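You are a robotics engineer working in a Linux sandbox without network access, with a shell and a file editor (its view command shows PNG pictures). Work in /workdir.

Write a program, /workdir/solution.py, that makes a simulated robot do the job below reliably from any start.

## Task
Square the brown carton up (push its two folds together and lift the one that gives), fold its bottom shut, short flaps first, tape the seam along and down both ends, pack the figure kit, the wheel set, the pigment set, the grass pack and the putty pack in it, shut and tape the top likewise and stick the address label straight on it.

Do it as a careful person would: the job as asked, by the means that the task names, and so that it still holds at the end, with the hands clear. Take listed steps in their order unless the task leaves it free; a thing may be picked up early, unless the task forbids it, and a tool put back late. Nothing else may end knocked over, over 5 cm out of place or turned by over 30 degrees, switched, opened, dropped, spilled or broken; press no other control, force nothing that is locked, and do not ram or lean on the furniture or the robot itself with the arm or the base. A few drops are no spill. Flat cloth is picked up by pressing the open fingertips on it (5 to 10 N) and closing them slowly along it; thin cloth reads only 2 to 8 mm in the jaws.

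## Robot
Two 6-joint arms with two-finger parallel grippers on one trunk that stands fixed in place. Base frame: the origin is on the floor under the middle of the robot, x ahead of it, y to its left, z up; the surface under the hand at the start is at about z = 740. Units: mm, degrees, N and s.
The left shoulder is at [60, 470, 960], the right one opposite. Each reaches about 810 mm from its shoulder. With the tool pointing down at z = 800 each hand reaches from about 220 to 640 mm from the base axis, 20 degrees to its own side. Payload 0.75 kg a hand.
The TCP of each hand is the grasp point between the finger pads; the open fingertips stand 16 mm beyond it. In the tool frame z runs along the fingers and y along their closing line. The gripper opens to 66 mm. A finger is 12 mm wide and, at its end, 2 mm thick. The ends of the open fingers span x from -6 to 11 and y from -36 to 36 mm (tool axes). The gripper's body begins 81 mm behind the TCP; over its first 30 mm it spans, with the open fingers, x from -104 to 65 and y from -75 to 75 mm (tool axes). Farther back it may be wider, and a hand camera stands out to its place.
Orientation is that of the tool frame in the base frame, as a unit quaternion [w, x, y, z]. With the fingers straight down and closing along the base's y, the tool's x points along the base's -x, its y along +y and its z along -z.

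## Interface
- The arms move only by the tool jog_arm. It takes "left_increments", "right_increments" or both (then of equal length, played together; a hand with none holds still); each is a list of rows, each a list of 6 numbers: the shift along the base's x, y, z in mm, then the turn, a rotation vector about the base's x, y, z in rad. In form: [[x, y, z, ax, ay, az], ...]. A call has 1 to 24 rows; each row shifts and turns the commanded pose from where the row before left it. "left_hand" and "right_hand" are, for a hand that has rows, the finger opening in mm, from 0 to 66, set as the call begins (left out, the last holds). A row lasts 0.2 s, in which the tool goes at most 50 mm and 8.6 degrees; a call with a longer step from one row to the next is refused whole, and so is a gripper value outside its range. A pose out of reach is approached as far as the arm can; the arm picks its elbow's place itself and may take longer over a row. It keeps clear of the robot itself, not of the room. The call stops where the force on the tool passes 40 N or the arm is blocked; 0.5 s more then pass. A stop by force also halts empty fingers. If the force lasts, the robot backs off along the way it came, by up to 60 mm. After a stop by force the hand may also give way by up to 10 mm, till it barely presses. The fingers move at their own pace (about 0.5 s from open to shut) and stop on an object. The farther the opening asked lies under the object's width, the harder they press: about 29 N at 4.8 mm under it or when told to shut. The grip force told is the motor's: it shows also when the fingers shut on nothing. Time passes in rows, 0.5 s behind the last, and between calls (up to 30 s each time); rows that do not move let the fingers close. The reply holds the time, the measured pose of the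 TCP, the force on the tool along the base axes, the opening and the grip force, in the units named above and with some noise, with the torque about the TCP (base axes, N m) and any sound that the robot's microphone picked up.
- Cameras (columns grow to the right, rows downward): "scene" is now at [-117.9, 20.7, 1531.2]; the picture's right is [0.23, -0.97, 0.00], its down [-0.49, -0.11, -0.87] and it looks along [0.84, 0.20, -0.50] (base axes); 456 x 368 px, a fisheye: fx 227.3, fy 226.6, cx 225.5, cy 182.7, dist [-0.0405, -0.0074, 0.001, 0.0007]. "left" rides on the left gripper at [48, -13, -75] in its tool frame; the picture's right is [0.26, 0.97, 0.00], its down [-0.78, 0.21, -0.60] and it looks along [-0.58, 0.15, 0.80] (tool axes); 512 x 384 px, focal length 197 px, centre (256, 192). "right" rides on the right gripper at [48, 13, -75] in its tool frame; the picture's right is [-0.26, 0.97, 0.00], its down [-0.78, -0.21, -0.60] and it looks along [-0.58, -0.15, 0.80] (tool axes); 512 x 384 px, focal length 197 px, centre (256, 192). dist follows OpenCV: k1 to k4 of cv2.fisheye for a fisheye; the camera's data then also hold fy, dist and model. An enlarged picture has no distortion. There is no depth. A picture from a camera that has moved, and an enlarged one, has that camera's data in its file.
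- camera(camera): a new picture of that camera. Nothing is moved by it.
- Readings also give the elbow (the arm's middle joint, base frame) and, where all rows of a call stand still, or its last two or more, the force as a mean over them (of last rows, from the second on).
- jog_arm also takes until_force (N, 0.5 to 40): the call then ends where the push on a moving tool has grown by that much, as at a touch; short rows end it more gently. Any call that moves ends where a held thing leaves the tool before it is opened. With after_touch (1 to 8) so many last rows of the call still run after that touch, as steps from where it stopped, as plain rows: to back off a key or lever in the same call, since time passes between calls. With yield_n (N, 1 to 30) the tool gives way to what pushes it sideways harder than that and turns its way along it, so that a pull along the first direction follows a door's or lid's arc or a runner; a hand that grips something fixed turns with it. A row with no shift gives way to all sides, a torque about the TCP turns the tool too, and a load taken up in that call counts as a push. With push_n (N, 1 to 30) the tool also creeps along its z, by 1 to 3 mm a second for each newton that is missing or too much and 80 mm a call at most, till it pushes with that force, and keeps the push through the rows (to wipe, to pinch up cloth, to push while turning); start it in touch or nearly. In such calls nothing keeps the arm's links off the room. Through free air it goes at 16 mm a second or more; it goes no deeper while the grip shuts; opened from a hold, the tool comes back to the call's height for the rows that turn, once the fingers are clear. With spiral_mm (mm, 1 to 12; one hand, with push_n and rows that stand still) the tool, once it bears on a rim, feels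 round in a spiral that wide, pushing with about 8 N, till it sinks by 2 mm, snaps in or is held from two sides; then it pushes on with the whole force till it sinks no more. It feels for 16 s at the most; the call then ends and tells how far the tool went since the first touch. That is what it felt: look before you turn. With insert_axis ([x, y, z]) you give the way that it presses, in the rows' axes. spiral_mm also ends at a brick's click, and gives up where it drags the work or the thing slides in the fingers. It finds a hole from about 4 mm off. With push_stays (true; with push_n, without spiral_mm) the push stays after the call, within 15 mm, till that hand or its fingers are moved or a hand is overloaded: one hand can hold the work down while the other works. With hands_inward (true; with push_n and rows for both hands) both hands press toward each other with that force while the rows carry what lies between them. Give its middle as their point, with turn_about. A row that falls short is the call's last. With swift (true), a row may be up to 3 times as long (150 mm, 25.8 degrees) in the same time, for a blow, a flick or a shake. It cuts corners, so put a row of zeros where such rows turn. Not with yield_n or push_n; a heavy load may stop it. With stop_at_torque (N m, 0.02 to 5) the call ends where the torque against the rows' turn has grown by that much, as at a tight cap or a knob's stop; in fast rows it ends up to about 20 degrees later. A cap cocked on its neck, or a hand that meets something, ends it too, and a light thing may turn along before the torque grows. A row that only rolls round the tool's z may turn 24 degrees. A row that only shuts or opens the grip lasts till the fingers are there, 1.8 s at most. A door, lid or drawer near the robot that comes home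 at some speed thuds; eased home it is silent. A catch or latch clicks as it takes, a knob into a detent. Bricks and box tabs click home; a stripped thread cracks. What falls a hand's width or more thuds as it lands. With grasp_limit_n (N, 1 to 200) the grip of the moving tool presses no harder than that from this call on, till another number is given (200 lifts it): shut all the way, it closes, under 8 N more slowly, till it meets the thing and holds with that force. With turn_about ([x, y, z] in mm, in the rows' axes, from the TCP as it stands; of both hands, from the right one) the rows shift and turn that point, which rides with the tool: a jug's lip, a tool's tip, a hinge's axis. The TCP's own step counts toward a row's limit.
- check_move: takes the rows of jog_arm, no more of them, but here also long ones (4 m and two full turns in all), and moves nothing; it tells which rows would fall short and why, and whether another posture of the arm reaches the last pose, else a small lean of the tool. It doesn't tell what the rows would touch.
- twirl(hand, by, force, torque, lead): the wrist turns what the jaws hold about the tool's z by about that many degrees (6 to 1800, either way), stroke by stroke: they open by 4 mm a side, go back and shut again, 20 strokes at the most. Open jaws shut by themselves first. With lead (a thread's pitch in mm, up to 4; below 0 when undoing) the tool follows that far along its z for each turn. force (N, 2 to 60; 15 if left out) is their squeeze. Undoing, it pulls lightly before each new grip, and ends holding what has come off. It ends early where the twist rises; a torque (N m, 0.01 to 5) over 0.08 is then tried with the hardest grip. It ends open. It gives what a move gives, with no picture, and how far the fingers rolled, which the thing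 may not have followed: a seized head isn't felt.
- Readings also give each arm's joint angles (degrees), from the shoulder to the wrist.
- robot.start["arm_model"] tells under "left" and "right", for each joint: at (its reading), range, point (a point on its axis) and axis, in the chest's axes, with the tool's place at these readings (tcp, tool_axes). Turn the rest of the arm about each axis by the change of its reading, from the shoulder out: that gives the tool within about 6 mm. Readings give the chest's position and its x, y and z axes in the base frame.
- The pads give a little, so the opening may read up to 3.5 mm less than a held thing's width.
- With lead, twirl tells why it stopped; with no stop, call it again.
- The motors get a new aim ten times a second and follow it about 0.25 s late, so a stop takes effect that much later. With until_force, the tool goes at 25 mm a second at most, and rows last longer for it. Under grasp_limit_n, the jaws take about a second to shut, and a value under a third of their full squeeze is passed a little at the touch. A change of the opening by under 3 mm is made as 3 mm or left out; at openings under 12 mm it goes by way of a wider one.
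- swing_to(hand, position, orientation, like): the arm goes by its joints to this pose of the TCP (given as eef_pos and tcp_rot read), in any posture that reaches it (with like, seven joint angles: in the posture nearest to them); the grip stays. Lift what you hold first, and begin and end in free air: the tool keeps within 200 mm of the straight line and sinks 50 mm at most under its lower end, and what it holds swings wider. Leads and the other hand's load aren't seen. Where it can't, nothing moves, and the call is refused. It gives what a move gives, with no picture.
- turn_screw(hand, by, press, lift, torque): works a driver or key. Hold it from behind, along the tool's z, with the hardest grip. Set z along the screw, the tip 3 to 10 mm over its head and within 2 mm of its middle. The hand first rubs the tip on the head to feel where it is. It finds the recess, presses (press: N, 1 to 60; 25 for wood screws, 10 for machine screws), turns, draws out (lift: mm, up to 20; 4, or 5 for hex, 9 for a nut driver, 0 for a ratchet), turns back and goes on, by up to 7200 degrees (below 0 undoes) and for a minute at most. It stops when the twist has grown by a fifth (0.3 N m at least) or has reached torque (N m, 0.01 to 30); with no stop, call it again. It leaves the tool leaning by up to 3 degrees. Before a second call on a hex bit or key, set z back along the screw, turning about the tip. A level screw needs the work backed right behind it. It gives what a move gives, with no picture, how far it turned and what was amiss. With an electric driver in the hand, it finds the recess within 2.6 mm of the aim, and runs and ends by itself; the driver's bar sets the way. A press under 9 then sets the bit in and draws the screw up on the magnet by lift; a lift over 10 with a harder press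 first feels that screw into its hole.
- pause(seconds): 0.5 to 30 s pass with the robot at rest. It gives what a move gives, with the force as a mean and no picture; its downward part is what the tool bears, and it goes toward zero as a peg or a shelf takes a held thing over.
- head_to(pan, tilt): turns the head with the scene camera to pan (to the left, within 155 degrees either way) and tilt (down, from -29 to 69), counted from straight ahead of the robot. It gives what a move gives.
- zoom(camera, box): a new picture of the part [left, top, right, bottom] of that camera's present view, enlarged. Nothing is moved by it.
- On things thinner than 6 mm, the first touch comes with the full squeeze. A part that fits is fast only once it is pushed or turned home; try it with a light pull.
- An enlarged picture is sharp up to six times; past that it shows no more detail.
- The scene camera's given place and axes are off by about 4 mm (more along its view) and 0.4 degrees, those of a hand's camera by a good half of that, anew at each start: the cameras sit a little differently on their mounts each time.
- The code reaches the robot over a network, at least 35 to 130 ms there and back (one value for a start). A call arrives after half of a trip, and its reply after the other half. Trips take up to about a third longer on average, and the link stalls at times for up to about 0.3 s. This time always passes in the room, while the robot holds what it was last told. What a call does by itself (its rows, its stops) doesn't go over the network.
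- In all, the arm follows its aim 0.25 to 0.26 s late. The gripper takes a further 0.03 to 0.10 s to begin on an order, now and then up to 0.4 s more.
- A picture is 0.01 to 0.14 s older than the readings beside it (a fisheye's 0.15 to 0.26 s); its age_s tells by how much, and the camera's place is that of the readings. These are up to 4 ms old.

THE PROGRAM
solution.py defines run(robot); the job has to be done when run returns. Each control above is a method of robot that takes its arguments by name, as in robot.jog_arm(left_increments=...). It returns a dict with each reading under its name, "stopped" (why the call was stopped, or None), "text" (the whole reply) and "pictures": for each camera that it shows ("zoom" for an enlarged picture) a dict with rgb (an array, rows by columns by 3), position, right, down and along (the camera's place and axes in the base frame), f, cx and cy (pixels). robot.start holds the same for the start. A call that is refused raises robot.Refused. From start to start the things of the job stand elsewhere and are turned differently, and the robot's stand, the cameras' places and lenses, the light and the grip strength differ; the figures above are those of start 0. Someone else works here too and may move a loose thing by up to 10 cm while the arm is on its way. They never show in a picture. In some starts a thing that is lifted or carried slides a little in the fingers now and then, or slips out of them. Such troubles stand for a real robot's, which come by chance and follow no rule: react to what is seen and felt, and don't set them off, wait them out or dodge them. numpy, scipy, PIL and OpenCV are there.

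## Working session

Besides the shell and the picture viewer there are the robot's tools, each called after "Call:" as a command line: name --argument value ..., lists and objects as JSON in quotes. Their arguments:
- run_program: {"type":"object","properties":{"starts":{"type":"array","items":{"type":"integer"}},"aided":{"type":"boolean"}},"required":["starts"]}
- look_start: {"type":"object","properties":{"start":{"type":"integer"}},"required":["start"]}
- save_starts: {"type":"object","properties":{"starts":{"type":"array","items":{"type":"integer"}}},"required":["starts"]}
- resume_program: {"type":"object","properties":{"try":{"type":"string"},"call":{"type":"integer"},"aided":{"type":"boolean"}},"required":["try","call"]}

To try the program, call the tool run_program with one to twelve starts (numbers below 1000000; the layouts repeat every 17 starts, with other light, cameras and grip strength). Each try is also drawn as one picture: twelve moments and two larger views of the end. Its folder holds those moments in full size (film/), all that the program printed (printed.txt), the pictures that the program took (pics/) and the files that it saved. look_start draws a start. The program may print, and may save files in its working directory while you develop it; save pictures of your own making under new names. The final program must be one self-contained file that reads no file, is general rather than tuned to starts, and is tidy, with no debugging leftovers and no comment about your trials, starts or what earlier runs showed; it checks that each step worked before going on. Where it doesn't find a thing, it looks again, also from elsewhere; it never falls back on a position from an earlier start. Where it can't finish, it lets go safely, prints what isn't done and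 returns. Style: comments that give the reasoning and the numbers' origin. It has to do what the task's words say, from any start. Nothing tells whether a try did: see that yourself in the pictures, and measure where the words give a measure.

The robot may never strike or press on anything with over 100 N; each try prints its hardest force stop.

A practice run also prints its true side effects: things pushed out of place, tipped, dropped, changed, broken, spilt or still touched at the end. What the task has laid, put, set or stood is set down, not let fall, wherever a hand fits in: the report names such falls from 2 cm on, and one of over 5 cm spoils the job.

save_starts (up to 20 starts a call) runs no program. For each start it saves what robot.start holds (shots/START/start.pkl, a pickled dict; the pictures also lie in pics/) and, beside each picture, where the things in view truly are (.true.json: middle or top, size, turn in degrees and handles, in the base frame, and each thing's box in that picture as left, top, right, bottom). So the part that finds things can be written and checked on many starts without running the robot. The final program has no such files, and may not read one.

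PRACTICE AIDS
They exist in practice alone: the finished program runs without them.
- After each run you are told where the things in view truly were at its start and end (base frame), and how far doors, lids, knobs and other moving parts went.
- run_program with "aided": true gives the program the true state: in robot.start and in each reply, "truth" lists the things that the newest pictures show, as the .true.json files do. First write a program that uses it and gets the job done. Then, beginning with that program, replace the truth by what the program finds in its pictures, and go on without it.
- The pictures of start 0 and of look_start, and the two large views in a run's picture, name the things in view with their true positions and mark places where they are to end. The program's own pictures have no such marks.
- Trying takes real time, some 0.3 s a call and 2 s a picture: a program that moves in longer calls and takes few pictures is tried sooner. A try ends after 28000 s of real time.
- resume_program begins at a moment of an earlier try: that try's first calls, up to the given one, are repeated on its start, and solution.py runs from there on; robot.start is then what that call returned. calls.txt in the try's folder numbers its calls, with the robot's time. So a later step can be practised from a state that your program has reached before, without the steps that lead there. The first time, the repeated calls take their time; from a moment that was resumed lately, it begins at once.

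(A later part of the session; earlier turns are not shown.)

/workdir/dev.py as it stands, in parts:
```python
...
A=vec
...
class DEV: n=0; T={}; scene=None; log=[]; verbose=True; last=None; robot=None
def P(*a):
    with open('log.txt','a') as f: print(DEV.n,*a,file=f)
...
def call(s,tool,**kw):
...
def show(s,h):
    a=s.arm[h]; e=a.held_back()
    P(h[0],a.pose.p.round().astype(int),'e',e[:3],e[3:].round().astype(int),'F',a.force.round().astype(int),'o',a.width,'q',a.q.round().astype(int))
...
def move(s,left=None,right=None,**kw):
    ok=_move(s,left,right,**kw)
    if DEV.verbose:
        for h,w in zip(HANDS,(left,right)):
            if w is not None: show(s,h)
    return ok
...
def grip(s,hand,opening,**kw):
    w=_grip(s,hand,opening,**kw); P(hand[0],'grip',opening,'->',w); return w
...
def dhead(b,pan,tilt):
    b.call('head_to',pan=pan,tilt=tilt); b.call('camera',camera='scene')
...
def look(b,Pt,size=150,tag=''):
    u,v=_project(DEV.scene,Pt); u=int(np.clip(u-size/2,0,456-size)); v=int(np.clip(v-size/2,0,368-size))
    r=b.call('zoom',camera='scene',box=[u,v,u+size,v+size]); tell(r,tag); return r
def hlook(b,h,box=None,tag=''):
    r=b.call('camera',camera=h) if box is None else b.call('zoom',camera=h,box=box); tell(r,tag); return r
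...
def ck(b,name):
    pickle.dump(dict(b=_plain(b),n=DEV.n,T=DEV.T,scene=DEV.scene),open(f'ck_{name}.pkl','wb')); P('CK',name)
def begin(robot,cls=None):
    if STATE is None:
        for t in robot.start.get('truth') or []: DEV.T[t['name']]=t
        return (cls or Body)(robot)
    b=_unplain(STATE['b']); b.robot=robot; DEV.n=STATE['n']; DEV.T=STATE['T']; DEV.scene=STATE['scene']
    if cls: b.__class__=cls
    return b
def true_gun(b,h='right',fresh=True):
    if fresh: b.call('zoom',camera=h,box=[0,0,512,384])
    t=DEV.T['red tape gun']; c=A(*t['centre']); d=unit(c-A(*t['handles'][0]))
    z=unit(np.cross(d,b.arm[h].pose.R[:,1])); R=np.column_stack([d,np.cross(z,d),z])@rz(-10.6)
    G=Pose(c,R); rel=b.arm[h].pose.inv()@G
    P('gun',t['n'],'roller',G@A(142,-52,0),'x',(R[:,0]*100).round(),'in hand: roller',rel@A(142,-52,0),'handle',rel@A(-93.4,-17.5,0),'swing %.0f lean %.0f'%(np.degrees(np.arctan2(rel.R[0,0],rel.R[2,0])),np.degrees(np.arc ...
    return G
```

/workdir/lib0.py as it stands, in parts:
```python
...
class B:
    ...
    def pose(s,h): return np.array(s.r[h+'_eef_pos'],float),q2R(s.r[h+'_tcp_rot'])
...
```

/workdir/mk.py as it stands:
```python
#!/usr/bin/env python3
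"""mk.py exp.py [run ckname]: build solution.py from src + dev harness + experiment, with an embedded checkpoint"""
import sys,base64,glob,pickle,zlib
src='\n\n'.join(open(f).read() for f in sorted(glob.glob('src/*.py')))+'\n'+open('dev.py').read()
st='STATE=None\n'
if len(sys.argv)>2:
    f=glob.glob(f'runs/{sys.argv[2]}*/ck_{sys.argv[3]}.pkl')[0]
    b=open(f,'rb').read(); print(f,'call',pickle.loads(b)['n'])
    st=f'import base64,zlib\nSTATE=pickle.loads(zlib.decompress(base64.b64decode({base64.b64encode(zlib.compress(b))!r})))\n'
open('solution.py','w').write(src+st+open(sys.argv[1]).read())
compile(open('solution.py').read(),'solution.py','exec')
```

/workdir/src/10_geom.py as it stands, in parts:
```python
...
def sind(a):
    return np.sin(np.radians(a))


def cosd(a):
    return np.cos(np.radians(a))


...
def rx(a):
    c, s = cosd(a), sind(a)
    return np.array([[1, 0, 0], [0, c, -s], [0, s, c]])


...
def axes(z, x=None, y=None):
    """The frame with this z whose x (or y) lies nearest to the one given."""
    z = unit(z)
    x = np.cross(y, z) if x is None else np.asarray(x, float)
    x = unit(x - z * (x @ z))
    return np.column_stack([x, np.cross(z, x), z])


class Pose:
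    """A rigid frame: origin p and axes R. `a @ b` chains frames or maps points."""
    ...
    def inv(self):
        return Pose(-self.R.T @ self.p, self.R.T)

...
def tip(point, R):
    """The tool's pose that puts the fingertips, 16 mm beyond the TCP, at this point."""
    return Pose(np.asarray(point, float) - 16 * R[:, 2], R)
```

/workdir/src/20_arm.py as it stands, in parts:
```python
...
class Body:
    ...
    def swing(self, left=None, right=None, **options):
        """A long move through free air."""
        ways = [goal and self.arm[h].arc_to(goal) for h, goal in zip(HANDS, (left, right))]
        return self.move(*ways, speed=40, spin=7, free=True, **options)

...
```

```bash
cd /workdir && ./S 3 456
```

```text
/workdir/runs/022_start0/
13 gun 13 roller [ 497.4 -491.1  857. ] x [ 44. -10. -89.] in hand: roller [-114.4  -37.3  224.5] handle [-5.8  0.2 16.1] swing -28 lean -1
15 r [ 401 -276 1082] e [ 0.7  4.5 -7.8] [0 0 0] F [10  6  2] o 21.7 q [  30    7   77    0   96 -150]
16 gun 16 roller [ 309.5 -241.1  846.6] x [-37.  -1. -93.] in hand: roller [-91.1 -35.2 235.5] handle [-2.9 -3.4 16.8] swing -22 lean 1
17 r [ 358 -278 1084] e [-1.7  1.7 -6.3] [1 0 0] F [8 7 0] o 21.7 q [  42  -14  105  -18   70 -135]
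18 gun 18 roller [ 381.  -236.3  836.8] x [   9.    0. -100.] in hand: roller [-88.4 -39.5 232.1] handle [-3.1 -6.2 12.5] swing -21 lean 0
19 r [ 363 -311 1046] e [-0.8 -0.1 -2.5] [0 0 0] F [9 6 0] o 21.7 q [  34  -15  111  -13   66 -142]
20 gun 20 roller [ 364.2 -271.9  796.7] x [   0.   -1. -100.] in hand: roller [-89.7 -37.4 232.6] handle [-3.6 -5.9 13. ] swing -21 lean 1
21 r [ 363 -310 1028] e [-0.7  0.4 -1. ] [0 0 0] F [-2  1  0] o 21.7 q [  34  -14  114  -13   62 -141]
22 gun 22 roller [ 365.4 -267.7  778.9] x [   0.    2. -100.] in hand: roller [-89.  -38.7 233.1] handle [-3.2 -4.  14. ] swing -21 lean -0
23 T  C[365, -65, 742] yaw-90 tilt0 In[325, -65, 818] bB=0 bt=0 bw=178 fB=0 ft=0 gun[365, -322, 920] 147 89 rB=-0 rw=2
23 CK a
24 r [ 364 -311 1010] e [ 0.7 -0.5  1. ] [0 0 0] F [2 1 5] o 21.7 q [  34  -14  117  -13   58 -141]
25 gun 25 roller [ 366.1 -269.1  760.3] x [   0.    1. -100.] in hand: roller [-90.3 -37.9 233.3] handle [-3.7 -5.8 14. ] swing -22 lean 1
26 T  C[365, -65, 746] yaw-90 tilt2 In[325, -68, 822] bB=0 bt=0 bw=178 fB=0 ft=0 gun[366, -322, 902] 129 90 rB=0 rw=2
27 r [ 364 -292 1010] e [ 0.9 -1.1  1.7] [0 0 0] F [-6 -6 -5] o 21.7 q [  37  -12  115  -14   59 -137]
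28 gun 28 roller [ 366.  -249.1  761.3] x [  -0.    1. -100.] in hand: roller [-90.8 -39.5 232.6] handle [-3.8 -6.5 13.6] swing -22 lean 0
29 T  C[365, -65, 746] yaw-90 tilt2 In[325, -68, 822] bB=0 bt=0 bw=178 fB=-0 ft=-0 gun[366, -302, 903] 132 90 rB=0 rw=2
30 r [ 366 -242 1012] e [ 2.5 -1.9  3.5] [ 0 -1  0] F [-4 -7 -2] o 21.7 q [  44   -6  108  -17   61 -130]
31 gun 31 roller [ 369.7 -196.9  763.8] x [   1.    1. -100.] in hand: roller [-90.7 -42.5 232. ] handle [-4.4 -7.5 13.1] swing -22 lean -0
32 T  C[365, -65, 746] yaw-90 tilt2 In[325, -68, 822] bB=0 bt=0 bw=178 fB=-0 ft=-0 gun[368, -251, 905] 95 90 rB=0 rw=2
33 r [ 366 -172 1014] e [ 2.7 -1.5  4.7] [ 0 -1  0] F [-1 -2  0] o 21.7 q [  52    4   97  -19   66 -122]
34 gun 34 roller [ 368.6 -124.7  763.9] x [   1.    2. -100.] in hand: roller [-92.7 -43.8 232.5] handle [-6.  -8.8 13.7] swing -22 lean -0
35 T  C[365, -65, 742] yaw-90 tilt0 In[325, -65, 818] bB=0 bt=0 bw=178 fB=0 gun[367, -178, 905] 89 90 lw=2 rB=0 rw=2
35 CK b
36 r [ 363 -151 1038] e [-0.6 -0.8 -1.1] [0 0 0] F [-7 -9 -9] o 21.7 q [  54    6   89  -18   72 -122]
37 gun 37 roller [ 362.9 -104.9  788.8] x [  -0.    1. -100.] in hand: roller [-91.1 -44.5 232. ] handle [-5.1 -8.4 13.1] swing -21 lean -0
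38 T  C[365, -65, 742] yaw-90 tilt0 In[325, -65, 818] bB=0 bt=0 bw=178 fB=0 ft=-0 gun[363, -159, 930] 141 89 lw=2 rw=2[ WARN:0@0.010] global loadsave.cpp:1063 imwrite_ Unsupported depth image for selected encoder is fallbacked to CV_8U.
```

View /workdir/v/a.png

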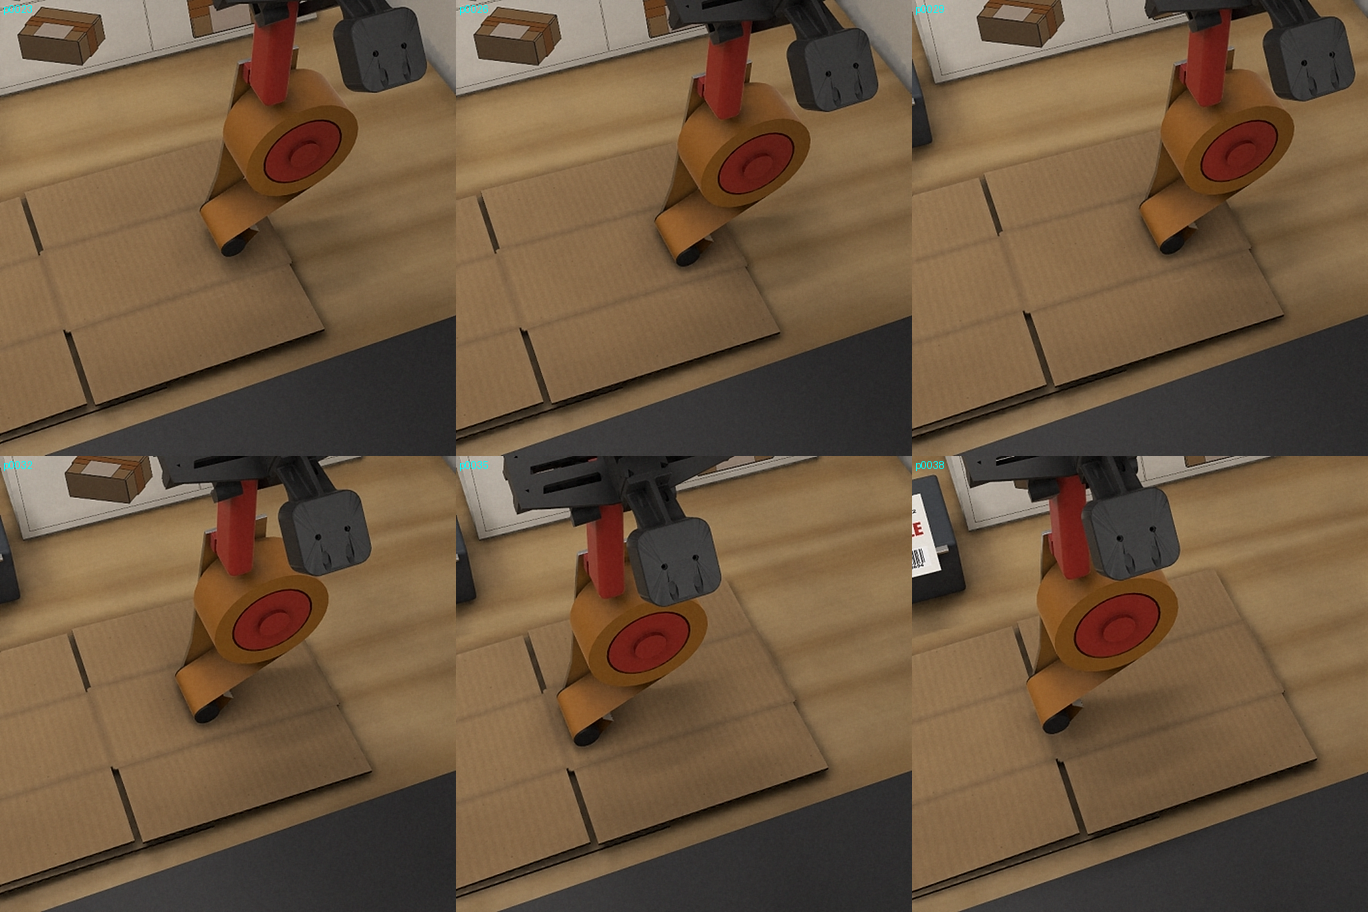

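```bash
cd /workdir && sed -i 's/numpy.zeros((8,8))/numpy.zeros((8,8),numpy.uint8)/' S && cat > e1.py <<'E'
def run(robot):
    b=begin(robot); L,R=b.arm['left'],b.arm['right']
    G=true_gun(b)
    rel=R.pose.inv()@G
    Gw=axes(X*-1,x=-Z)
    def at(pt,lean=0): 
        Rg=rx(-lean)@Gw
        return Pose(A(*pt)-Rg@A(142,-52,0),Rg)@rel.inv()
    b.move(right=[at((365,-270,753))],speed=4)
    G=true_gun(b)
    b.call('pause',seconds=1)
    for y in (-240,-170):
        b.move(right=at((365,y,754)),speed=5)
        G=true_gun(b); look(b,A(365,-230,770),70)
    b.move(right=at((365,-230,754)),speed=5)
    G=true_gun(b); look(b,A(365,-230,770),70)
    b.move(right=at((365,-230,780)),speed=5)
    b.move(right=at((365,-270,780),-15),speed=10)
    b.move(right=at((365,-270,754),-15),speed=5)
    G=true_gun(b); look(b,A(365,-230,770),70)
    b.move(right=at((365,-200,754),-15),speed=5)
    G=true_gun(b); look(b,A(365,-230,770),70)
    b.move(right=at((365,-200,780),-15),speed=5)
    b.move(right=at((365,-270,780),25),speed=10)
    b.move(right=at((365,-270,754),25),speed=5)
    b.move(right=at((365,-200,754),25),speed=5)
    G=true_gun(b); look(b,A(365,-230,770),70)
E
python3 mk.py e1.py 022 a; tail -5 runs/022_start0/calls.txt | cut -c1-100
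```

```text
runs/022_start0/ck_a.pkl call 23
34 40.8 s zoom
35 40.9 s zoom
36 43.2 s jog_arm
37 43.3 s zoom
38 43.4 s zoom
```

Call:
resume_program --try "022_start0" --call 23 --aided true

```text
start 0: the program ran to its end; ended at 65 s after 27 calls; force stops 0; side effects: tape gun is still touched; picture: runs/023_start0/film.png
truly, at the start (base frame, mm): brown carton middle [365.0, -65.0, 742.0], turned -90.0 degrees; figure kit middle [318.0, 117.0, 753.0], turned 177.0 degrees; brown carton inside top [325.0, -65.0, 818.0], turned -90.0 degrees; wheel set middle [320.0, 228.0, 755.0], turned 90.0 degrees; pigment set middle [486.0, 243.0, 757.0], turned -48.0 degrees; grass pack middle [476.0, 85.0, 752.0], turned -24.0 degrees; putty pack middle [620.0, 138.0, 754.0], turned 61.0 degrees; address label middle [580.0, -10.0, 815.0], turned -90.0 degrees; brown carton back bottom flap middle [281.0, -215.0, 751.0], turned to 0.0 degrees (shut 90.0, open 0.0); brown carton back wall middle [365.0, -215.0, 751.0], turned to 178.0 degrees (shut 90.0, open 0.0); brown carton front bottom flap middle [281.0, -65.0, 742.0], turned to 0.0 degrees (shut 90.0, open 0.0); brown carton left bottom flap middle [285.0, -30.0, 748.0], turned to 0.0 degrees (shut 90.0, open 0.0); brown carton left wall middle [365.0, -30.0, 748.0], turned to 2.0 degrees (shut 90.0, open 0.0); brown carton back top flap middle [449.0, -215.0, 751.0], turned to 0.0 degrees (shut 90.0, open 0.0); brown carton front top flap middle [449.0, -65.0, 742.0], turned to 0.0 degrees (shut 90.0, open 0.0); brown carton left top flap middle [445.0, -30.0, 748.0], turned to 0.0 degrees (shut 90.0, open 0.0)
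truly, at the end (base frame, mm): brown carton middle [365.0, -65.0, 746.0], turned -90.0 degrees; figure kit middle [318.0, 117.0, 753.0], turned 177.0 degrees; brown carton inside top [325.0, -68.0, 822.0], turned -90.0 degrees; wheel set middle [320.0, 228.0, 755.0], turned 90.0 degrees; pigment set middle [486.0, 243.0, 757.0], turned -48.0 degrees; grass pack middle [476.0, 85.0, 752.0], turned -24.0 degrees; putty pack middle [620.0, 138.0, 754.0], turned 61.0 degrees; address label middle [580.0, -10.0, 815.0], turned -90.0 degrees; red tape gun middle [369.0, -190.0, 912.0], turned -89.0 degrees; brown carton left wall middle [365.0, -30.0, 753.0], turned to 2.0 degrees (shut 90.0, open 0.0); brown carton back wall middle [365.0, -215.0, 749.0], turned to 178.0 degrees (shut 90.0, open 0.0); brown carton front top flap middle [449.0, -65.0, 746.0], turned to -0.0 degrees (shut 90.0, open 0.0); brown carton front bottom flap middle [281.0, -65.0, 746.0], turned to -0.0 degrees (shut 90.0, open 0.0); brown carton left top flap middle [445.0, -30.0, 753.0], turned to 0.0 degrees (shut 90.0, open 0.0); brown carton left bottom flap middle [285.0, -30.0, 753.0], turned to 0.0 degrees (shut 90.0, open 0.0); brown carton back top flap middle [449.0, -215.0, 749.0], turned to 0.0 degrees (shut 90.0, open 0.0)
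truly, parts that move: brown carton back bottom flap turns from 90 (shut) to 0 (open) degrees: 0 at the start, 0 to 0 on the way, 0 at the end; brown carton back wall turns from 90 (shut) to 0 (open) degrees: 178 at the start, 178 to 178 on the way, 178 at the end; brown carton front bottom flap turns from 90 (shut) to 0 (open) degrees: 0 at the start, 0 to 0 on the way, -0 at the end; brown carton left bottom flap turns from 90 (shut) to 0 (open) degrees: 0 at the start, 0 to 0 on the way, 0 at the end; brown carton left wall turns from 90 (shut) to 0 (open) degrees: 2 at the start, 2 to 2 on the way, 2 at the end; brown carton back top flap turns from 90 (shut) to 0 (open) degrees: 0 at the start, 0 to 0 on the way, 0 at the end; brown carton front top flap turns from 90 (shut) to 0 (open) degrees: 0 at the start, 0 to 0 on the way, -0 at the end; brown carton left top flap turns from 90 (shut) to 0 (open) degrees: 0 at the start, 0 to 0 on the way, 0 at the end
```

```bash
cd /workdir && W=150 ./S 3 456
```

```text
/workdir/runs/023_start0/
24 gun 24 roller [ 365.4 -267.7  778.9] x [   0.    2. -100.] in hand: roller [-89.  -38.7 233.1] handle [-3.2 -4.  14. ] swing -21 lean -0
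25 r [ 366 -308 1010] e [2.8 0.  7.1] [ 0 -1  0] F [ 1  0 11] o 21.7 q [  35  -14  117  -14   58 -140]
26 gun 26 roller [ 369.3 -266.4  761.2] x [   1.    0. -100.] in hand: roller [-91.7 -40.1 231.3] handle [-3.9 -6.4 12.8] swing -22 lean 0
28 r [ 367 -281 1011] e [ 4.2 -2.2  7.1] [ 0 -1  0] F [-5 -5  2] o 21.7 q [  39  -10  114  -16   59 -134]
29 gun 29 roller [ 370.4 -235.9  762.8] x [   1.    1. -100.] in hand: roller [-92.2 -43.2 230.4] handle [-4.2 -6.7 12.4] swing -22 lean -1
30 T  C[365, -65, 746] yaw-90 tilt2 In[325, -68, 822] bB=0 bt=0 bw=178 fB=-0 ft=-0 gun[369, -290, 904] 93 90 rB=0 rw=2
31 r [ 368 -210 1013] e [ 5.  -1.2  9.4] [ 1 -2  0] F [-4 -7  4] o 21.7 q [  48   -1  104  -19   63 -125]
32 gun 32 roller [ 370.8 -162.7  763.9] x [   1.    2. -100.] in hand: roller [-94.9 -43.7 231. ] handle [-5.6 -8.4 13.3] swing -22 lean -0
33 T  C[365, -65, 742] yaw-90 tilt0 In[325, -65, 818] bB=0 bt=0 bw=178 fB=0 ft=-0 gun[369, -217, 905] 92 90 rB=0 rw=2
34 r [ 365 -266 1010] e [2.1 2.  6.3] [ 1 -1 -1] F [6 6 5] o 21.7 q [  41   -9  113  -16   59 -132]
35 gun 35 roller [ 367.  -213.3  762.6] x [   0.    5. -100.] in hand: roller [-93.8 -46.9 230.2] handle [-4.5 -7.1 13.2] swing -22 lean -1
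36 T  C[365, -65, 746] yaw-90 tilt2 In[325, -68, 822] bB=0 bt=0 bw=178 fB=0 ft=-0 gun[366, -272, 902] 94 90 rB=0 rw=2
37 r [ 363 -270 1027] e [ 0.3 -1.6 -2.5] [0 1 0] F [  2   1 -10] o 21.7 q [  41   -9  109  -15   65 -135]
38 r [ 363 -373 1011] e [-0.  -1.2 -0.5] [0 0 1] F [11  3  0] o 21.7 q [  12  -22  126   12   53 -171]
39 r [ 366 -373  992] e [ 3.1 -1.1  6.6] [ 1 -1 -1] F [ 1 -1 10] o 21.7 q [  12  -21  129   13   47 -171]
40 gun 40 roller [ 368.9 -269.7  761.9] x [  0.  28. -96.] in hand: roller [-93.8 -35.9 230.9] handle [-3.5 -1.  13.6] swing -23 lean -0
41 T  C[365, -65, 746] yaw-90 tilt2 In[325, -68, 822] bB=0 bt=0 bw=178 fB=0 ft=-0 gun[368, -359, 884] 91 90 rB=0 rw=2
42 r [ 367 -302  992] e [ 3.9 -0.1  6.5] [ 1 -1 -1] F [-6 -5  2] o 21.7 q [  27  -16  124    4   44 -151]
43 gun 43 roller [ 369.1 -191.2  764.8] x [  0.  30. -95.] in hand: roller [-93.3 -44.4 230.2] handle [-4.2 -4.2 13.3] swing -22 lean -1
44 T  C[365, -65, 746] yaw-90 tilt2 In[325, -68, 822] bB=0 bt=0 bw=178 fB=0 ft=-0 gun[368, -283, 885] 92 90 rB=0 rw=2
45 r [ 362 -304 1008] e [-0.7 -1.8 -3.5] [0 0 0] F [  2   0 -12] o 21.7 q [  27  -17  122    3   50 -152]
46 r [ 362 -200 1021] e [-0.6 -0.4 -1.7] [1 0 0] F [ -6 -10  -9] o 21.7 q [  57   12   88  -31   88 -125]
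47 r [ 366 -200 1001] e [ 3.  -0.5  4.4] [-1 -1  1] F [ 4  7 11] o 21.7 q [  57   13   91  -33   85 -124]
48 r [ 367 -134 1002] e [ 4.5 -4.5  5.3] [-1 -1  1] F [ -5 -14   0] o 21.7 q [  61   24   73  -32   93 -124]
49 gun 49 roller [ 369.4 -207.5  761.8] x [  1. -45. -89.] in hand: roller [-92.3 -38.4 230.3] handle [-4.  -7.6 11.5] swing -22 lean 1
50 T  C[365, -65, 746] yaw-90 tilt2 In[325, -68, 822] bt=0 bw=178 fB=-0 ft=-0 gun[369, -190, 912] -89 89 lB=0 lt=0 lw=2
```

View /workdir/v/a.png

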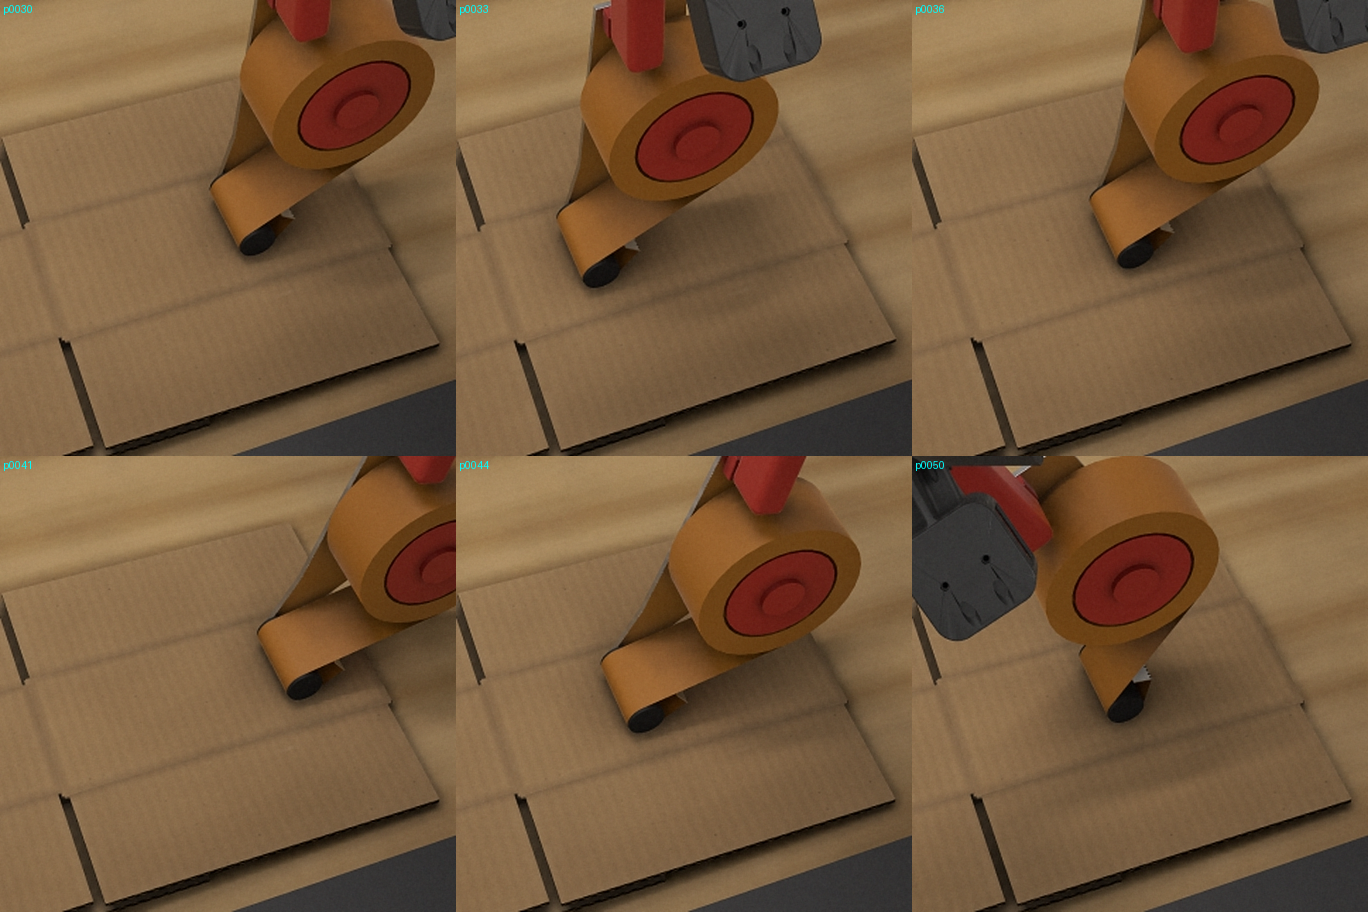

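```bash
cd /workdir
cat > e1.py <<'E'
def run(robot):
    b=begin(robot); L,R=b.arm['left'],b.arm['right']
    c=A(365,-120,800); RR=axes(-Z,y=Y)
    b.move(right=tip(A(305,-110.5,751),RR),speed=3)
    b.grip('right',15)
    def arc(th): return tip(A(305,-330.5+220*cosd(th),751+220*sind(th)),rx(th/2)@RR)
    t0=0
    for th in (10,20,30,45,60):
        b.move(right=[arc(t) for t in np.linspace(t0,th,4)[1:]],speed=8); t0=th
        look(b,c,150); ck(b,str(th))
E
python3 mk.py e1.py 017 a
```

```text
runs/017_start0/ck_a.pkl call 6
```

Call:
resume_program --try "017_start0" --call 6 --aided true

```text
start 0: the program ran to its end; ended at 26 s after 12 calls; force stops 0; side effects: none; picture: runs/024_start0/film.png
truly, at the start (base frame, mm): brown carton middle [365.0, -65.0, 742.0], turned -90.0 degrees; figure kit middle [318.0, 117.0, 753.0], turned 177.0 degrees; brown carton inside top [325.0, -65.0, 818.0], turned -90.0 degrees; wheel set middle [320.0, 228.0, 755.0], turned 90.0 degrees; pigment set middle [486.0, 243.0, 757.0], turned -48.0 degrees; grass pack middle [476.0, 85.0, 752.0], turned -24.0 degrees; putty pack middle [620.0, 138.0, 754.0], turned 61.0 degrees; address label middle [580.0, -10.0, 815.0], turned -90.0 degrees; brown carton back bottom flap middle [281.0, -215.0, 751.0], turned to 0.0 degrees (shut 90.0, open 0.0); brown carton back wall middle [365.0, -215.0, 751.0], turned to 178.0 degrees (shut 90.0, open 0.0); brown carton front bottom flap middle [281.0, -65.0, 742.0], turned to 0.0 degrees (shut 90.0, open 0.0); brown carton left bottom flap middle [285.0, -30.0, 748.0], turned to 0.0 degrees (shut 90.0, open 0.0); brown carton left wall middle [365.0, -30.0, 748.0], turned to 2.0 degrees (shut 90.0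, open 0.0); brown carton back top flap middle [449.0, -215.0, 751.0], turned to 0.0 degrees (shut 90.0, open 0.0); brown carton front top flap middle [449.0, -65.0, 742.0], turned to 0.0 degrees (shut 90.0, open 0.0); brown carton left top flap middle [445.0, -30.0, 748.0], turned to 0.0 degrees (shut 90.0, open 0.0)
truly, at the end (base frame, mm): brown carton middle [341.0, -58.0, 742.0], turned -79.0 degrees; figure kit middle [318.0, 117.0, 753.0], turned 177.0 degrees; brown carton inside top [302.0, -66.0, 818.0], turned -79.0 degrees; wheel set middle [320.0, 228.0, 755.0], turned 90.0 degrees; pigment set middle [486.0, 243.0, 757.0], turned -48.0 degrees; grass pack middle [476.0, 85.0, 752.0], turned -24.0 degrees; putty pack middle [620.0, 138.0, 754.0], turned 61.0 degrees; address label middle [580.0, -10.0, 815.0], turned -90.0 degrees; brown carton back bottom flap middle [289.0, -222.0, 751.0], turned to 0.1 degrees (shut 90.0, open 0.0); brown carton back wall middle [371.0, -205.0, 751.0], turned to 178.0 degrees (shut 90.0, open 0.0); brown carton back top flap middle [453.0, -189.0, 751.0], turned to -0.4 degrees (shut 90.0, open 0.0); brown carton front bottom flap middle [259.0, -75.0, 742.0], turned to 0.9 degrees (shut 90.0, open 0.0); brown carton left bottom flap middle [256.0, -40.0, 749.0], turned to -0.9 degrees (shut 90.0, open 0.0); brown carton left wall middle [334.0, -24.0, 748.0], turned to 2.0 degrees (shut 90.0, open 0.0); red tape gun middle [394.0, -433.0, 769.0], turned -10.0 degrees; brown carton front top flap middle [423.0, -42.0, 742.0], turned to 0.7 degrees (shut 90.0, open 0.0)
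truly, parts that move: brown carton back bottom flap turns from 90 (shut) to 0 (open) degrees: 0 at the start, -3 to 0.5 on the way, 0.1 at the end; brown carton back wall turns from 90 (shut) to 0 (open) degrees: 178 at the start, 165.9 to 178 on the way, 178 at the end; brown carton front bottom flap turns from 90 (shut) to 0 (open) degrees: 0 at the start, 0 to 0.9 on the way, 0.9 at the end; brown carton left bottom flap turns from 90 (shut) to 0 (open) degrees: 0 at the start, -5 to 0.3 on the way, -0.9 at the end; brown carton left wall turns from 90 (shut) to 0 (open) degrees: 2 at the start, 2 to 14.1 on the way, 2 at the end; brown carton back top flap turns from 90 (shut) to 0 (open) degrees: 0 at the start, -0.4 to 0 on the way, -0.4 at the end; brown carton front top flap turns from 90 (shut) to 0 (open) degrees: 0 at the start, 0 to 0.7 on the way, 0.7 at the end; brown carton left top flap turns from 90 (shut) to 0 (open) degrees: 0 at the start, -0.4 to 0 on the way, -0.4 at the end
```

```bash
cd /workdir && W=150 ./S 3 400
```

```text
/workdir/runs/024_start0/
7 r [ 304 -112  766] e [-1.  -1.5 -0.9] [0 0 0] F [-4 -4  6] o 0.0 q [ 56  34 100   0  47  56]
8 r grip 15 -> 0.0
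9 r [ 306 -117  801] e [ 1.3 -1.7 -4.5] [-1  0  0] F [ 7 10 -6] o 1.2 q [ 54  28 103   4  46  51]
10 T  C[366, -66, 757] yaw-87 tilt7 In[326, -78, 833] bB=-0 bw=168 fB=0 ft=0 lB=-1 lt=0 lw=12 rB=0
10 CK 10
11 r [ 307 -127  838] e [ 1.7 -0.4 -4. ] [-1  0  0] F [ 7  9 -5] o 3.1 q [ 52  20 108   8  45  45]
12 T  C[360, -72, 780] yaw-88 tilt14 In[331, -90, 859] bB=-3 bw=166 fB=0 ft=0 lB=-5 lt=0 lw=14 rB=0
12 CK 20
13    >> heard: thud
13 r [ 307 -144  874] e [ 1.9 -0.4 -2.5] [0 0 0] F [ 8  9 -3] o 14.9 q [ 48  13 112  14  45  38]
14 T  C[341, -58, 742] yaw-79 tilt0 In[302, -66, 818] bB=0 bt=-0 bw=178 fB=1 ft=1 lB=-1 lt=-0 lw=2
14 CK 30
15 r [ 306 -182  920] e [ 0.8 -1.  -1.5] [0 0 1] F [ 7  6 -2] o 14.9 q [ 41   2 119  23  47  26]
16 T  C[341, -58, 742] yaw-79 tilt0 In[302, -66, 818] bB=0 bt=-0 bw=178 fB=1 ft=1 lB=-1 lt=-0 lw=2
16 CK 45
17 r [ 306 -229  956] e [ 1.1 -0.3  0.2] [0 0 0] F [ 8  7 -1] o 14.9 q [ 30  -8 125  33  52  11]
18 T  C[341, -58, 742] yaw-79 tilt0 In[302, -66, 818] bB=0 bt=-0 bw=178 fB=1 ft=1 gun[394, -433, 769] -10 0 lB=-1 lw=2
18 CK 60
```

View /workdir/v/a.png

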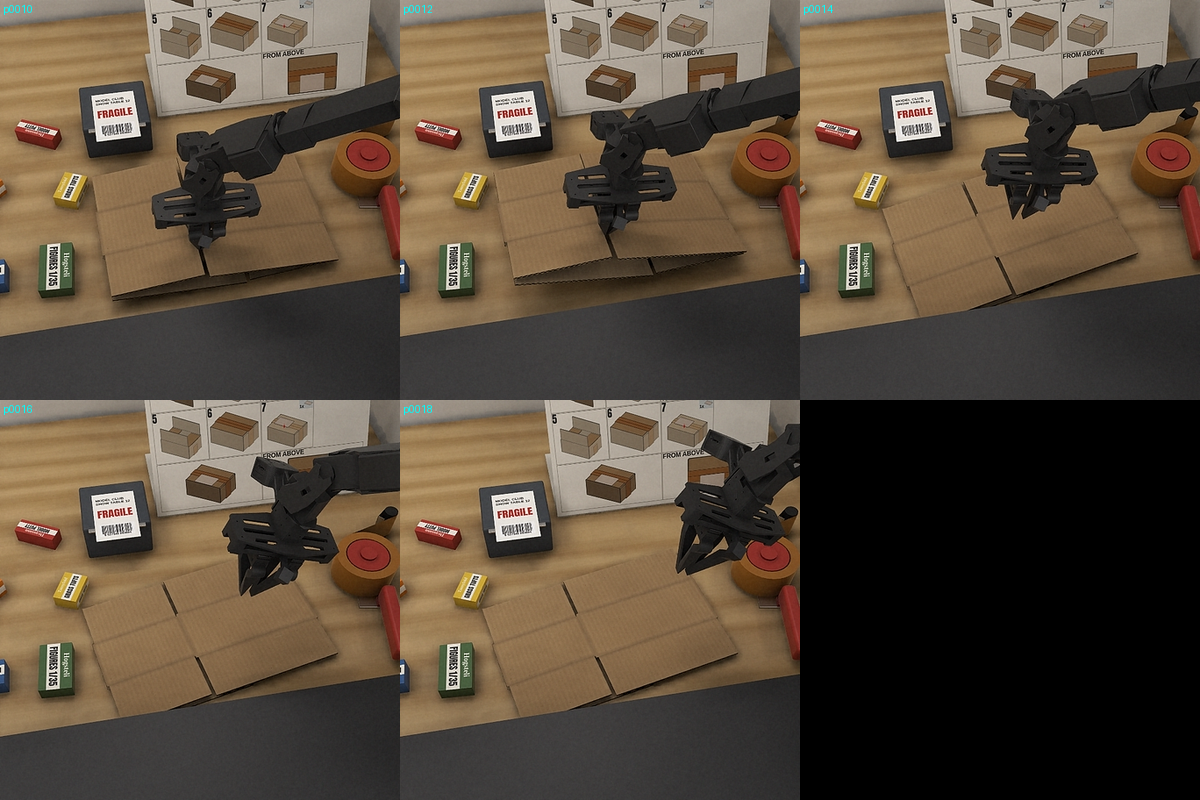

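```bash
cd /workdir
cat > e1.py <<'E'
def fing(pt,R,side):
    return Pose(A(*pt)-R@A(2.5,33*side,16),R)
def run(robot):
    b=begin(robot); L,R=b.arm['left'],b.arm['right']
    dhead(b,-10,58)
    RR=axes(-Z,y=Y); Rl,Rr=rx(-12)@RR,rx(12)@RR
    l=lambda y,z: fing((365,y,z),Rl,1); r=lambda y,z: fing((365,y,z),Rr,-1)
    b.swing(left=l(57,850),right=r(-340,850))
    b.move(left=l(57,770),right=r(-340,770),speed=15,free=True)
    b.move(left=l(57,752),right=r(-340,752),speed=6,free=True)
    b.move(left=l(57,737),right=r(-340,737),speed=3)
    zl=(L.pose@A(2.5,33,16))[2]; zr=(R.pose@A(2.5,-33,16))[2]; P('table',zl,zr)
    hlook(b,'left',[250,90,400,200]); hlook(b,'right',[110,90,260,200])
    b.move(left=l(57,760),right=r(-340,760),speed=6)
    ck(b,'a')
    hl,hr=3.5,8.7
    b.move(left=l(57,zl+hl),right=r(-340,zr+hr),speed=3)
    P('z',(L.pose@A(2.5,33,16))-A(0,0,zl),(R.pose@A(2.5,-33,16))-A(0,0,zr))
    b.move(left=l(30,zl+hl),right=r(-312,zr+hr),speed=4)
    P('z',(L.pose@A(2.5,33,16))-A(0,0,zl),(R.pose@A(2.5,-33,16))-A(0,0,zr))
    hlook(b,'left',[250,90,400,200]); hlook(b,'right',[110,90,260,200])
    b.move(left=l(30,zl+hl),right=r(-312,zr+hr+20),speed=3)
    P('z',(L.pose@A(2.5,33,16))-A(0,0,zl),(R.pose@A(2.5,-33,16))-A(0,0,zr))
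    hlook(b,'left',[250,90,400,200]); hlook(b,'right',[110,90,260,200])
    look(b,A(365,-140,760),150)
E
python3 mk.py e1.py
```

```text
(no output)
```

Call:
run_program --starts '[0]' --aided true

```text
start 0: the program ran to its end; ended at 17 s after 17 calls; force stops 0; side effects: show carton is still touched; show carton right is still touched; show carton back is still touched; show carton left is still touched; picture: runs/025_start0/film.png
truly, at the start (base frame, mm): brown carton middle [365.0, -65.0, 742.0], turned -90.0 degrees; figure kit middle [318.0, 117.0, 753.0], turned 177.0 degrees; brown carton inside top [325.0, -65.0, 818.0], turned -90.0 degrees; wheel set middle [320.0, 228.0, 755.0], turned 90.0 degrees; pigment set middle [486.0, 243.0, 757.0], turned -48.0 degrees; grass pack middle [476.0, 85.0, 752.0], turned -24.0 degrees; putty pack middle [620.0, 138.0, 754.0], turned 61.0 degrees; address label middle [580.0, -10.0, 815.0], turned -90.0 degrees; brown carton back bottom flap middle [281.0, -215.0, 751.0], turned to 0.0 degrees (shut 90.0, open 0.0); brown carton back wall middle [365.0, -215.0, 751.0], turned to 178.0 degrees (shut 90.0, open 0.0); brown carton front bottom flap middle [281.0, -65.0, 742.0], turned to 0.0 degrees (shut 90.0, open 0.0); brown carton left bottom flap middle [285.0, -30.0, 748.0], turned to 0.0 degrees (shut 90.0, open 0.0); brown carton left wall middle [365.0, -30.0, 748.0], turned to 2.0 degrees (shut 90.0, open 0.0); brown carton back top flap middle [449.0, -215.0, 751.0], turned to 0.0 degrees (shut 90.0, open 0.0); brown carton front top flap middle [449.0, -65.0, 742.0], turned to 0.0 degrees (shut 90.0, open 0.0); brown carton left top flap middle [445.0, -30.0, 748.0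], turned to 0.0 degrees (shut 90.0, open 0.0)
truly, at the end (base frame, mm): brown carton middle [370.0, -65.0, 746.0], turned -91.0 degrees; figure kit middle [318.0, 117.0, 753.0], turned 177.0 degrees; brown carton inside top [331.0, -61.0, 823.0], turned -91.0 degrees; wheel set middle [320.0, 228.0, 755.0], turned 90.0 degrees; pigment set middle [486.0, 243.0, 757.0], turned -48.0 degrees; grass pack middle [476.0, 85.0, 752.0], turned -24.0 degrees; putty pack middle [620.0, 138.0, 754.0], turned 61.0 degrees; address label middle [580.0, -10.0, 815.0], turned -90.0 degrees; brown carton left wall middle [371.0, -30.0, 752.0], turned to 2.4 degrees (shut 90.0, open 0.0); brown carton back wall middle [368.0, -214.0, 763.0], turned to 177.6 degrees (shut 90.0, open 0.0); brown carton left top flap middle [451.0, -31.0, 752.0], turned to 0.0 degrees (shut 90.0, open 0.0); brown carton left bottom flap middle [291.0, -29.0, 752.0], turned to 0.0 degrees (shut 90.0, open 0.0); brown carton right bottom flap middle [288.0, -249.0, 758.0], turned to -0.0 degrees (shut 90.0, open 0.0); brown carton front top flap middle [454.0, -66.0, 746.0], turned to 0.0 degrees (shut 90.0, open 0.0); brown carton back top flap middle [452.0, -216.0, 763.0], turned to 0.0 degrees (shut 90.0, open 0.0); brown carton back bottom flap middle [284.0, -213.0, 763.0], turned to 0.0 degrees (shut 90.0, open 0.0)
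truly, parts that move: brown carton back bottom flap turns from 90 (shut) to 0 (open) degrees: 0 at the start, 0 to 0 on the way, 0 at the end; brown carton back wall turns from 90 (shut) to 0 (open) degrees: 178 at the start, 177.6 to 178 on the way, 177.6 at the end; brown carton front bottom flap turns from 90 (shut) to 0 (open) degrees: 0 at the start, 0 to 0 on the way, 0 at the end; brown carton left bottom flap turns from 90 (shut) to 0 (open) degrees: 0 at the start, 0 to 0 on the way, 0 at the end; brown carton left wall turns from 90 (shut) to 0 (open) degrees: 2 at the start, 2 to 2.4 on the way, 2.4 at the end; brown carton back top flap turns from 90 (shut) to 0 (open) degrees: 0 at the start, 0 to 0 on the way, 0 at the end; brown carton front top flap turns from 90 (shut) to 0 (open) degrees: 0 at the start, 0 to 0 on the way, 0 at the end; brown carton left top flap turns from 90 (shut) to 0 (open) degrees: 0 at the start, 0 to 0 on the way, 0 at the end
```

```bash
cd /workdir && W=150 ./S 4 400
```

```text
/workdir/runs/025_start0/
3 l [369  27 873] e [ 1.2 -0.8  0.5] [0 0 0] F [-8 11  0] o 66.0 q [52 36 74  8 61 49]
3 r [ 368 -311  867] e [ 0.5  0.3 -5.6] [-1  1  0] F [11  4 -3] o 66.0 q [ 21   7 121  15  49  12]
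4 l [368  26 793] e [ 0.5 -1.5  0.6] [-1  0  0] F [ 2 -3  4] o 66.0 q [52 42 78 10 50 47]
4 r [ 367 -311  791] e [-0.3 -0.1 -1.6] [0 0 0] F [2 2 4] o 66.0 q [ 21  18 125  20  34   5]
5 l [367  27 774] e [-0.2 -0.7 -0.1] [0 0 0] F [ 1 -2  4] o 66.0 q [53 44 78 10 48 46]
5 r [ 367 -311  773] e [-0.1 -0.2 -1.5] [0 0 0] F [3 1 5] o 66.0 q [ 21  21 125  22  32   2]
6 l [368  27 762] e [ 0.  -0.6  2.4] [0 0 0] F [ 0 -1  9] o 66.0 q [52 46 78 10 46 46]
6 r [ 368 -311  764] e [0.3 0.  4. ] [ 0  0 -1] F [-2 -1 19] o 66.0 q [ 21  23 126  24  29   1]
6 table 739.2897957039283 740.8425581511681
7 T  C[365, -65, 742] yaw-90 tilt0 In[325, -65, 818] bB=0 bt=0 bw=178 fB=0 ft=0 lB=0 lt=0 lw=2
8 T  C[365, -65, 742] yaw-90 tilt0 In[325, -65, 818] bB=0 bt=0 bw=178 fB=0 ft=0 lB=0 lt=0 lw=2
9 l [364  31 774] e [-3.4  3.4 -8.1] [1 1 0] F [ 3 -3 -6] o 66.0 q [52 44 78 10 50 46]
9 r [ 365 -313  780] e [-2.7 -1.8 -2.3] [0 0 0] F [ 2  2 -8] o 66.0 q [ 21  20 126  21  33   3]
9 CK a
10 l [367  28 765] e [-0.3 -0.3 -0.3] [0 0 0] F [ 2 -2  4] o 66.0 q [52 46 79 10 47 46]
10 r [ 368 -312  771] e [ 0.2 -0.7 -0.8] [0 0 0] F [2 0 4] o 66.0 q [ 21  21 126  22  30   2]
10 z [364.9  56.6   3.2] [ 365.2 -340.7    8. ]
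11 l [375  13 764] e [ 7.3 11.7 -1.4] [2 0 1] F [-13  22   8] o 66.0 q [53 49 71  8 52 49]
11 r [ 370 -296  771] e [  2.7 -13.5  -1.1] [-1  0 -2] F [-11 -15  11] o 66.0 q [ 23  22 123  20  31   8]
11 z [371.8  42.2   2.9] [ 366.4 -325.6    8. ]
12 T  C[370, -65, 742] yaw-91 tilt0 In[330, -64, 818] bB=0 bt=0 bw=178 fB=0 ft=0 lB=0 lt=0 lw=2
13 T  C[370, -65, 742] yaw-91 tilt0 In[330, -64, 818] bB=0 bt=0 bw=178 fB=0 ft=0 lB=0 lt=0 lw=2
14 l [376  13 764] e [ 8.4 11.6 -1.3] [2 0 1] F [-10  20   8] o 66.0 q [53 50 70  8 52 49]
14 r [ 371 -296  788] e [  3.3 -12.9  -4.6] [-1  1 -2] F [ -1 -10  -9] o 66.0 q [ 24  20 123  18  34  11]
14 z [372.9  42.1   3. ] [ 367.2 -325.1   24.7]
15 T  C[370, -65, 746] yaw-91 tilt2 In[331, -61, 823] bB=0 bt=0 bw=178 fB=0 ft=0 lB=0 lt=0 lw=2
16 T  C[370, -65, 746] yaw-91 tilt2 In[331, -61, 823] bB=0 bt=0 bw=178 fB=0 ft=0 lB=0 lt=0 lw=2
17 T  C[370, -65, 746] yaw-91 tilt2 In[331, -61, 823] bB=0 bt=0 bw=178 ft=0 lB=0 lt=0 lw=2 rB=-0
```

View /workdir/v/a.png

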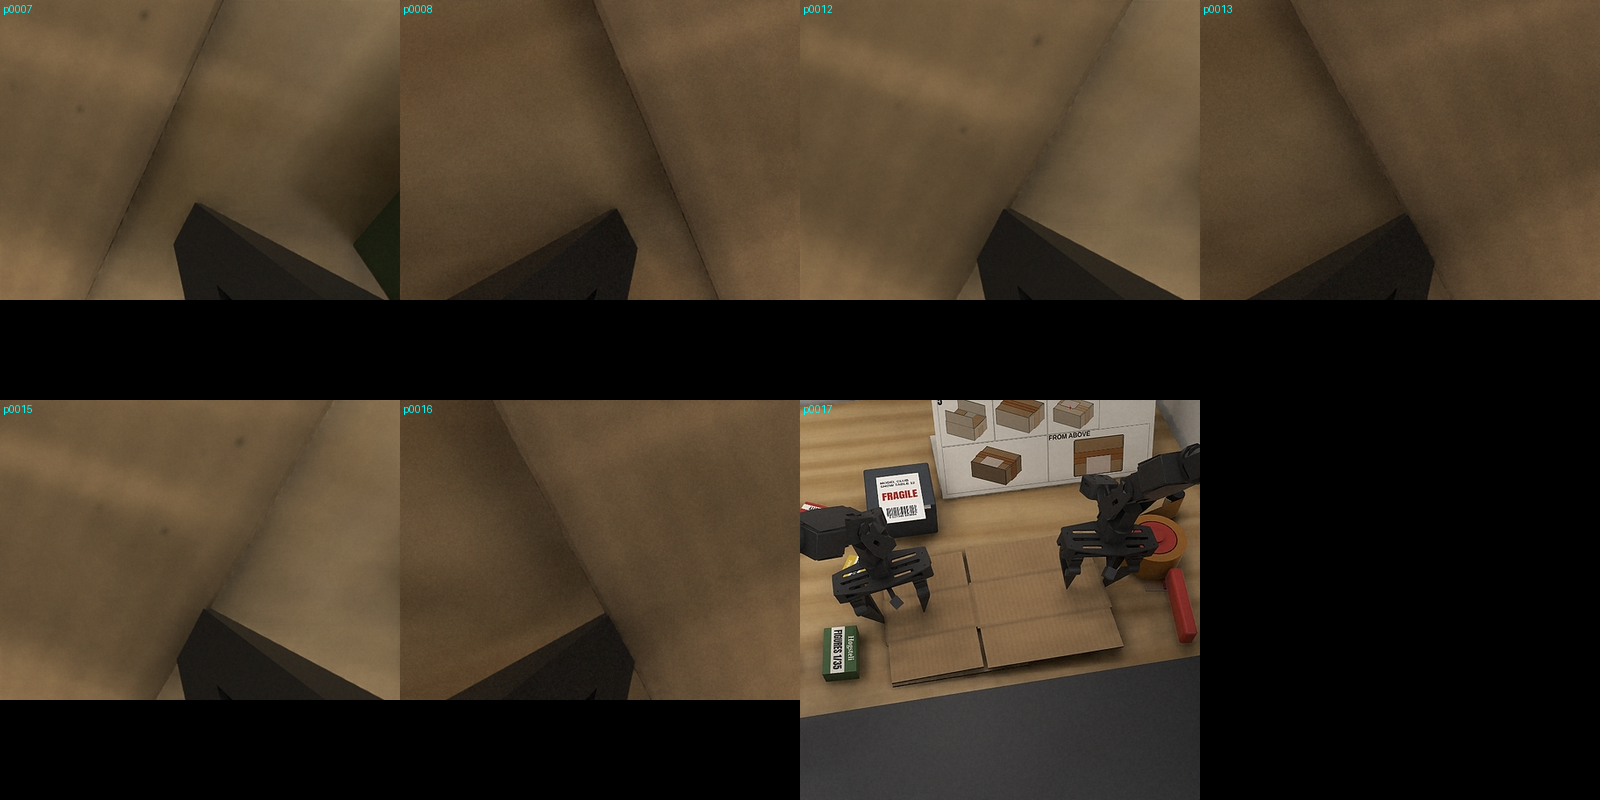

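```bash
cd /workdir && cat >> dev.py <<'E'
def quick(b,tag=''):
    r=b.call('zoom',camera='scene',box=[130,60,330,260]); T={t['name']:t for t in r['truth']}; c=T.get('brown carton',{})
    P('Q',tag,c.get('centre'),c.get('yaw'),c.get('tilt'),' '.join(''.join(w[0] if w!='bottom' else 'B' for w in n.split()[2:] if w!='flap')+f"={t['now']:.1f}" for n,t in sorted(T.items()) if 'now' in t))
E
sed -i 's/not in (None,\[0,0,512,384\])/not in (None,[0,0,512,384],[130,60,330,260])/' S
cat > e1.py <<'E'
def fing(pt,R,side):
    return Pose(A(*pt)-R@A(2.5,33*side,16),R)
def run(robot):
    b=begin(robot); L,R=b.arm['left'],b.arm['right']; DEV.verbose=False
    RR=axes(-Z,y=Y)
    l=lambda y,z,a=12: fing((365,y,z),rx(-a)@RR,1); r=lambda y,z,a=12: fing((365,y,z),rx(a)@RR,-1)
    zl,zr=739.3,740.8
    hl,hr=3.5,9.5
    b.move(left=l(57,zl+hl),right=r(-340,zr+hr),speed=3)
    b.move(left=l(30,zl+hl),right=r(-312,zr+hr),speed=4); quick(b,'sq')
    b.move(left=l(30,zl+hl),right=r(-312,zr+hr+20),speed=3); quick(b,'lift')
    b.call('pause',seconds=3); quick(b,'pause')
    for k in range(2):
        b.move(left=l(30,zl+hl,22),right=r(-312,zr+hr+20,22),spin=2); quick(b,'out')
        b.move(left=l(30,zl+hl,12),right=r(-312,zr+hr+20,12),spin=2); quick(b,'in')
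    b.move(left=l(24,zl+hl),right=r(-306,zr+hr+20),speed=3); quick(b,'more'); show(b,'left'); show(b,'right')
    b.move(left=l(24,zl+hl),right=r(-304,zr+hr+40),speed=3); quick(b,'lift')
    look(b,A(365,-140,760),150)
E
python3 mk.py e1.py 025 a
```

```text
runs/025_start0/ck_a.pkl call 9
```

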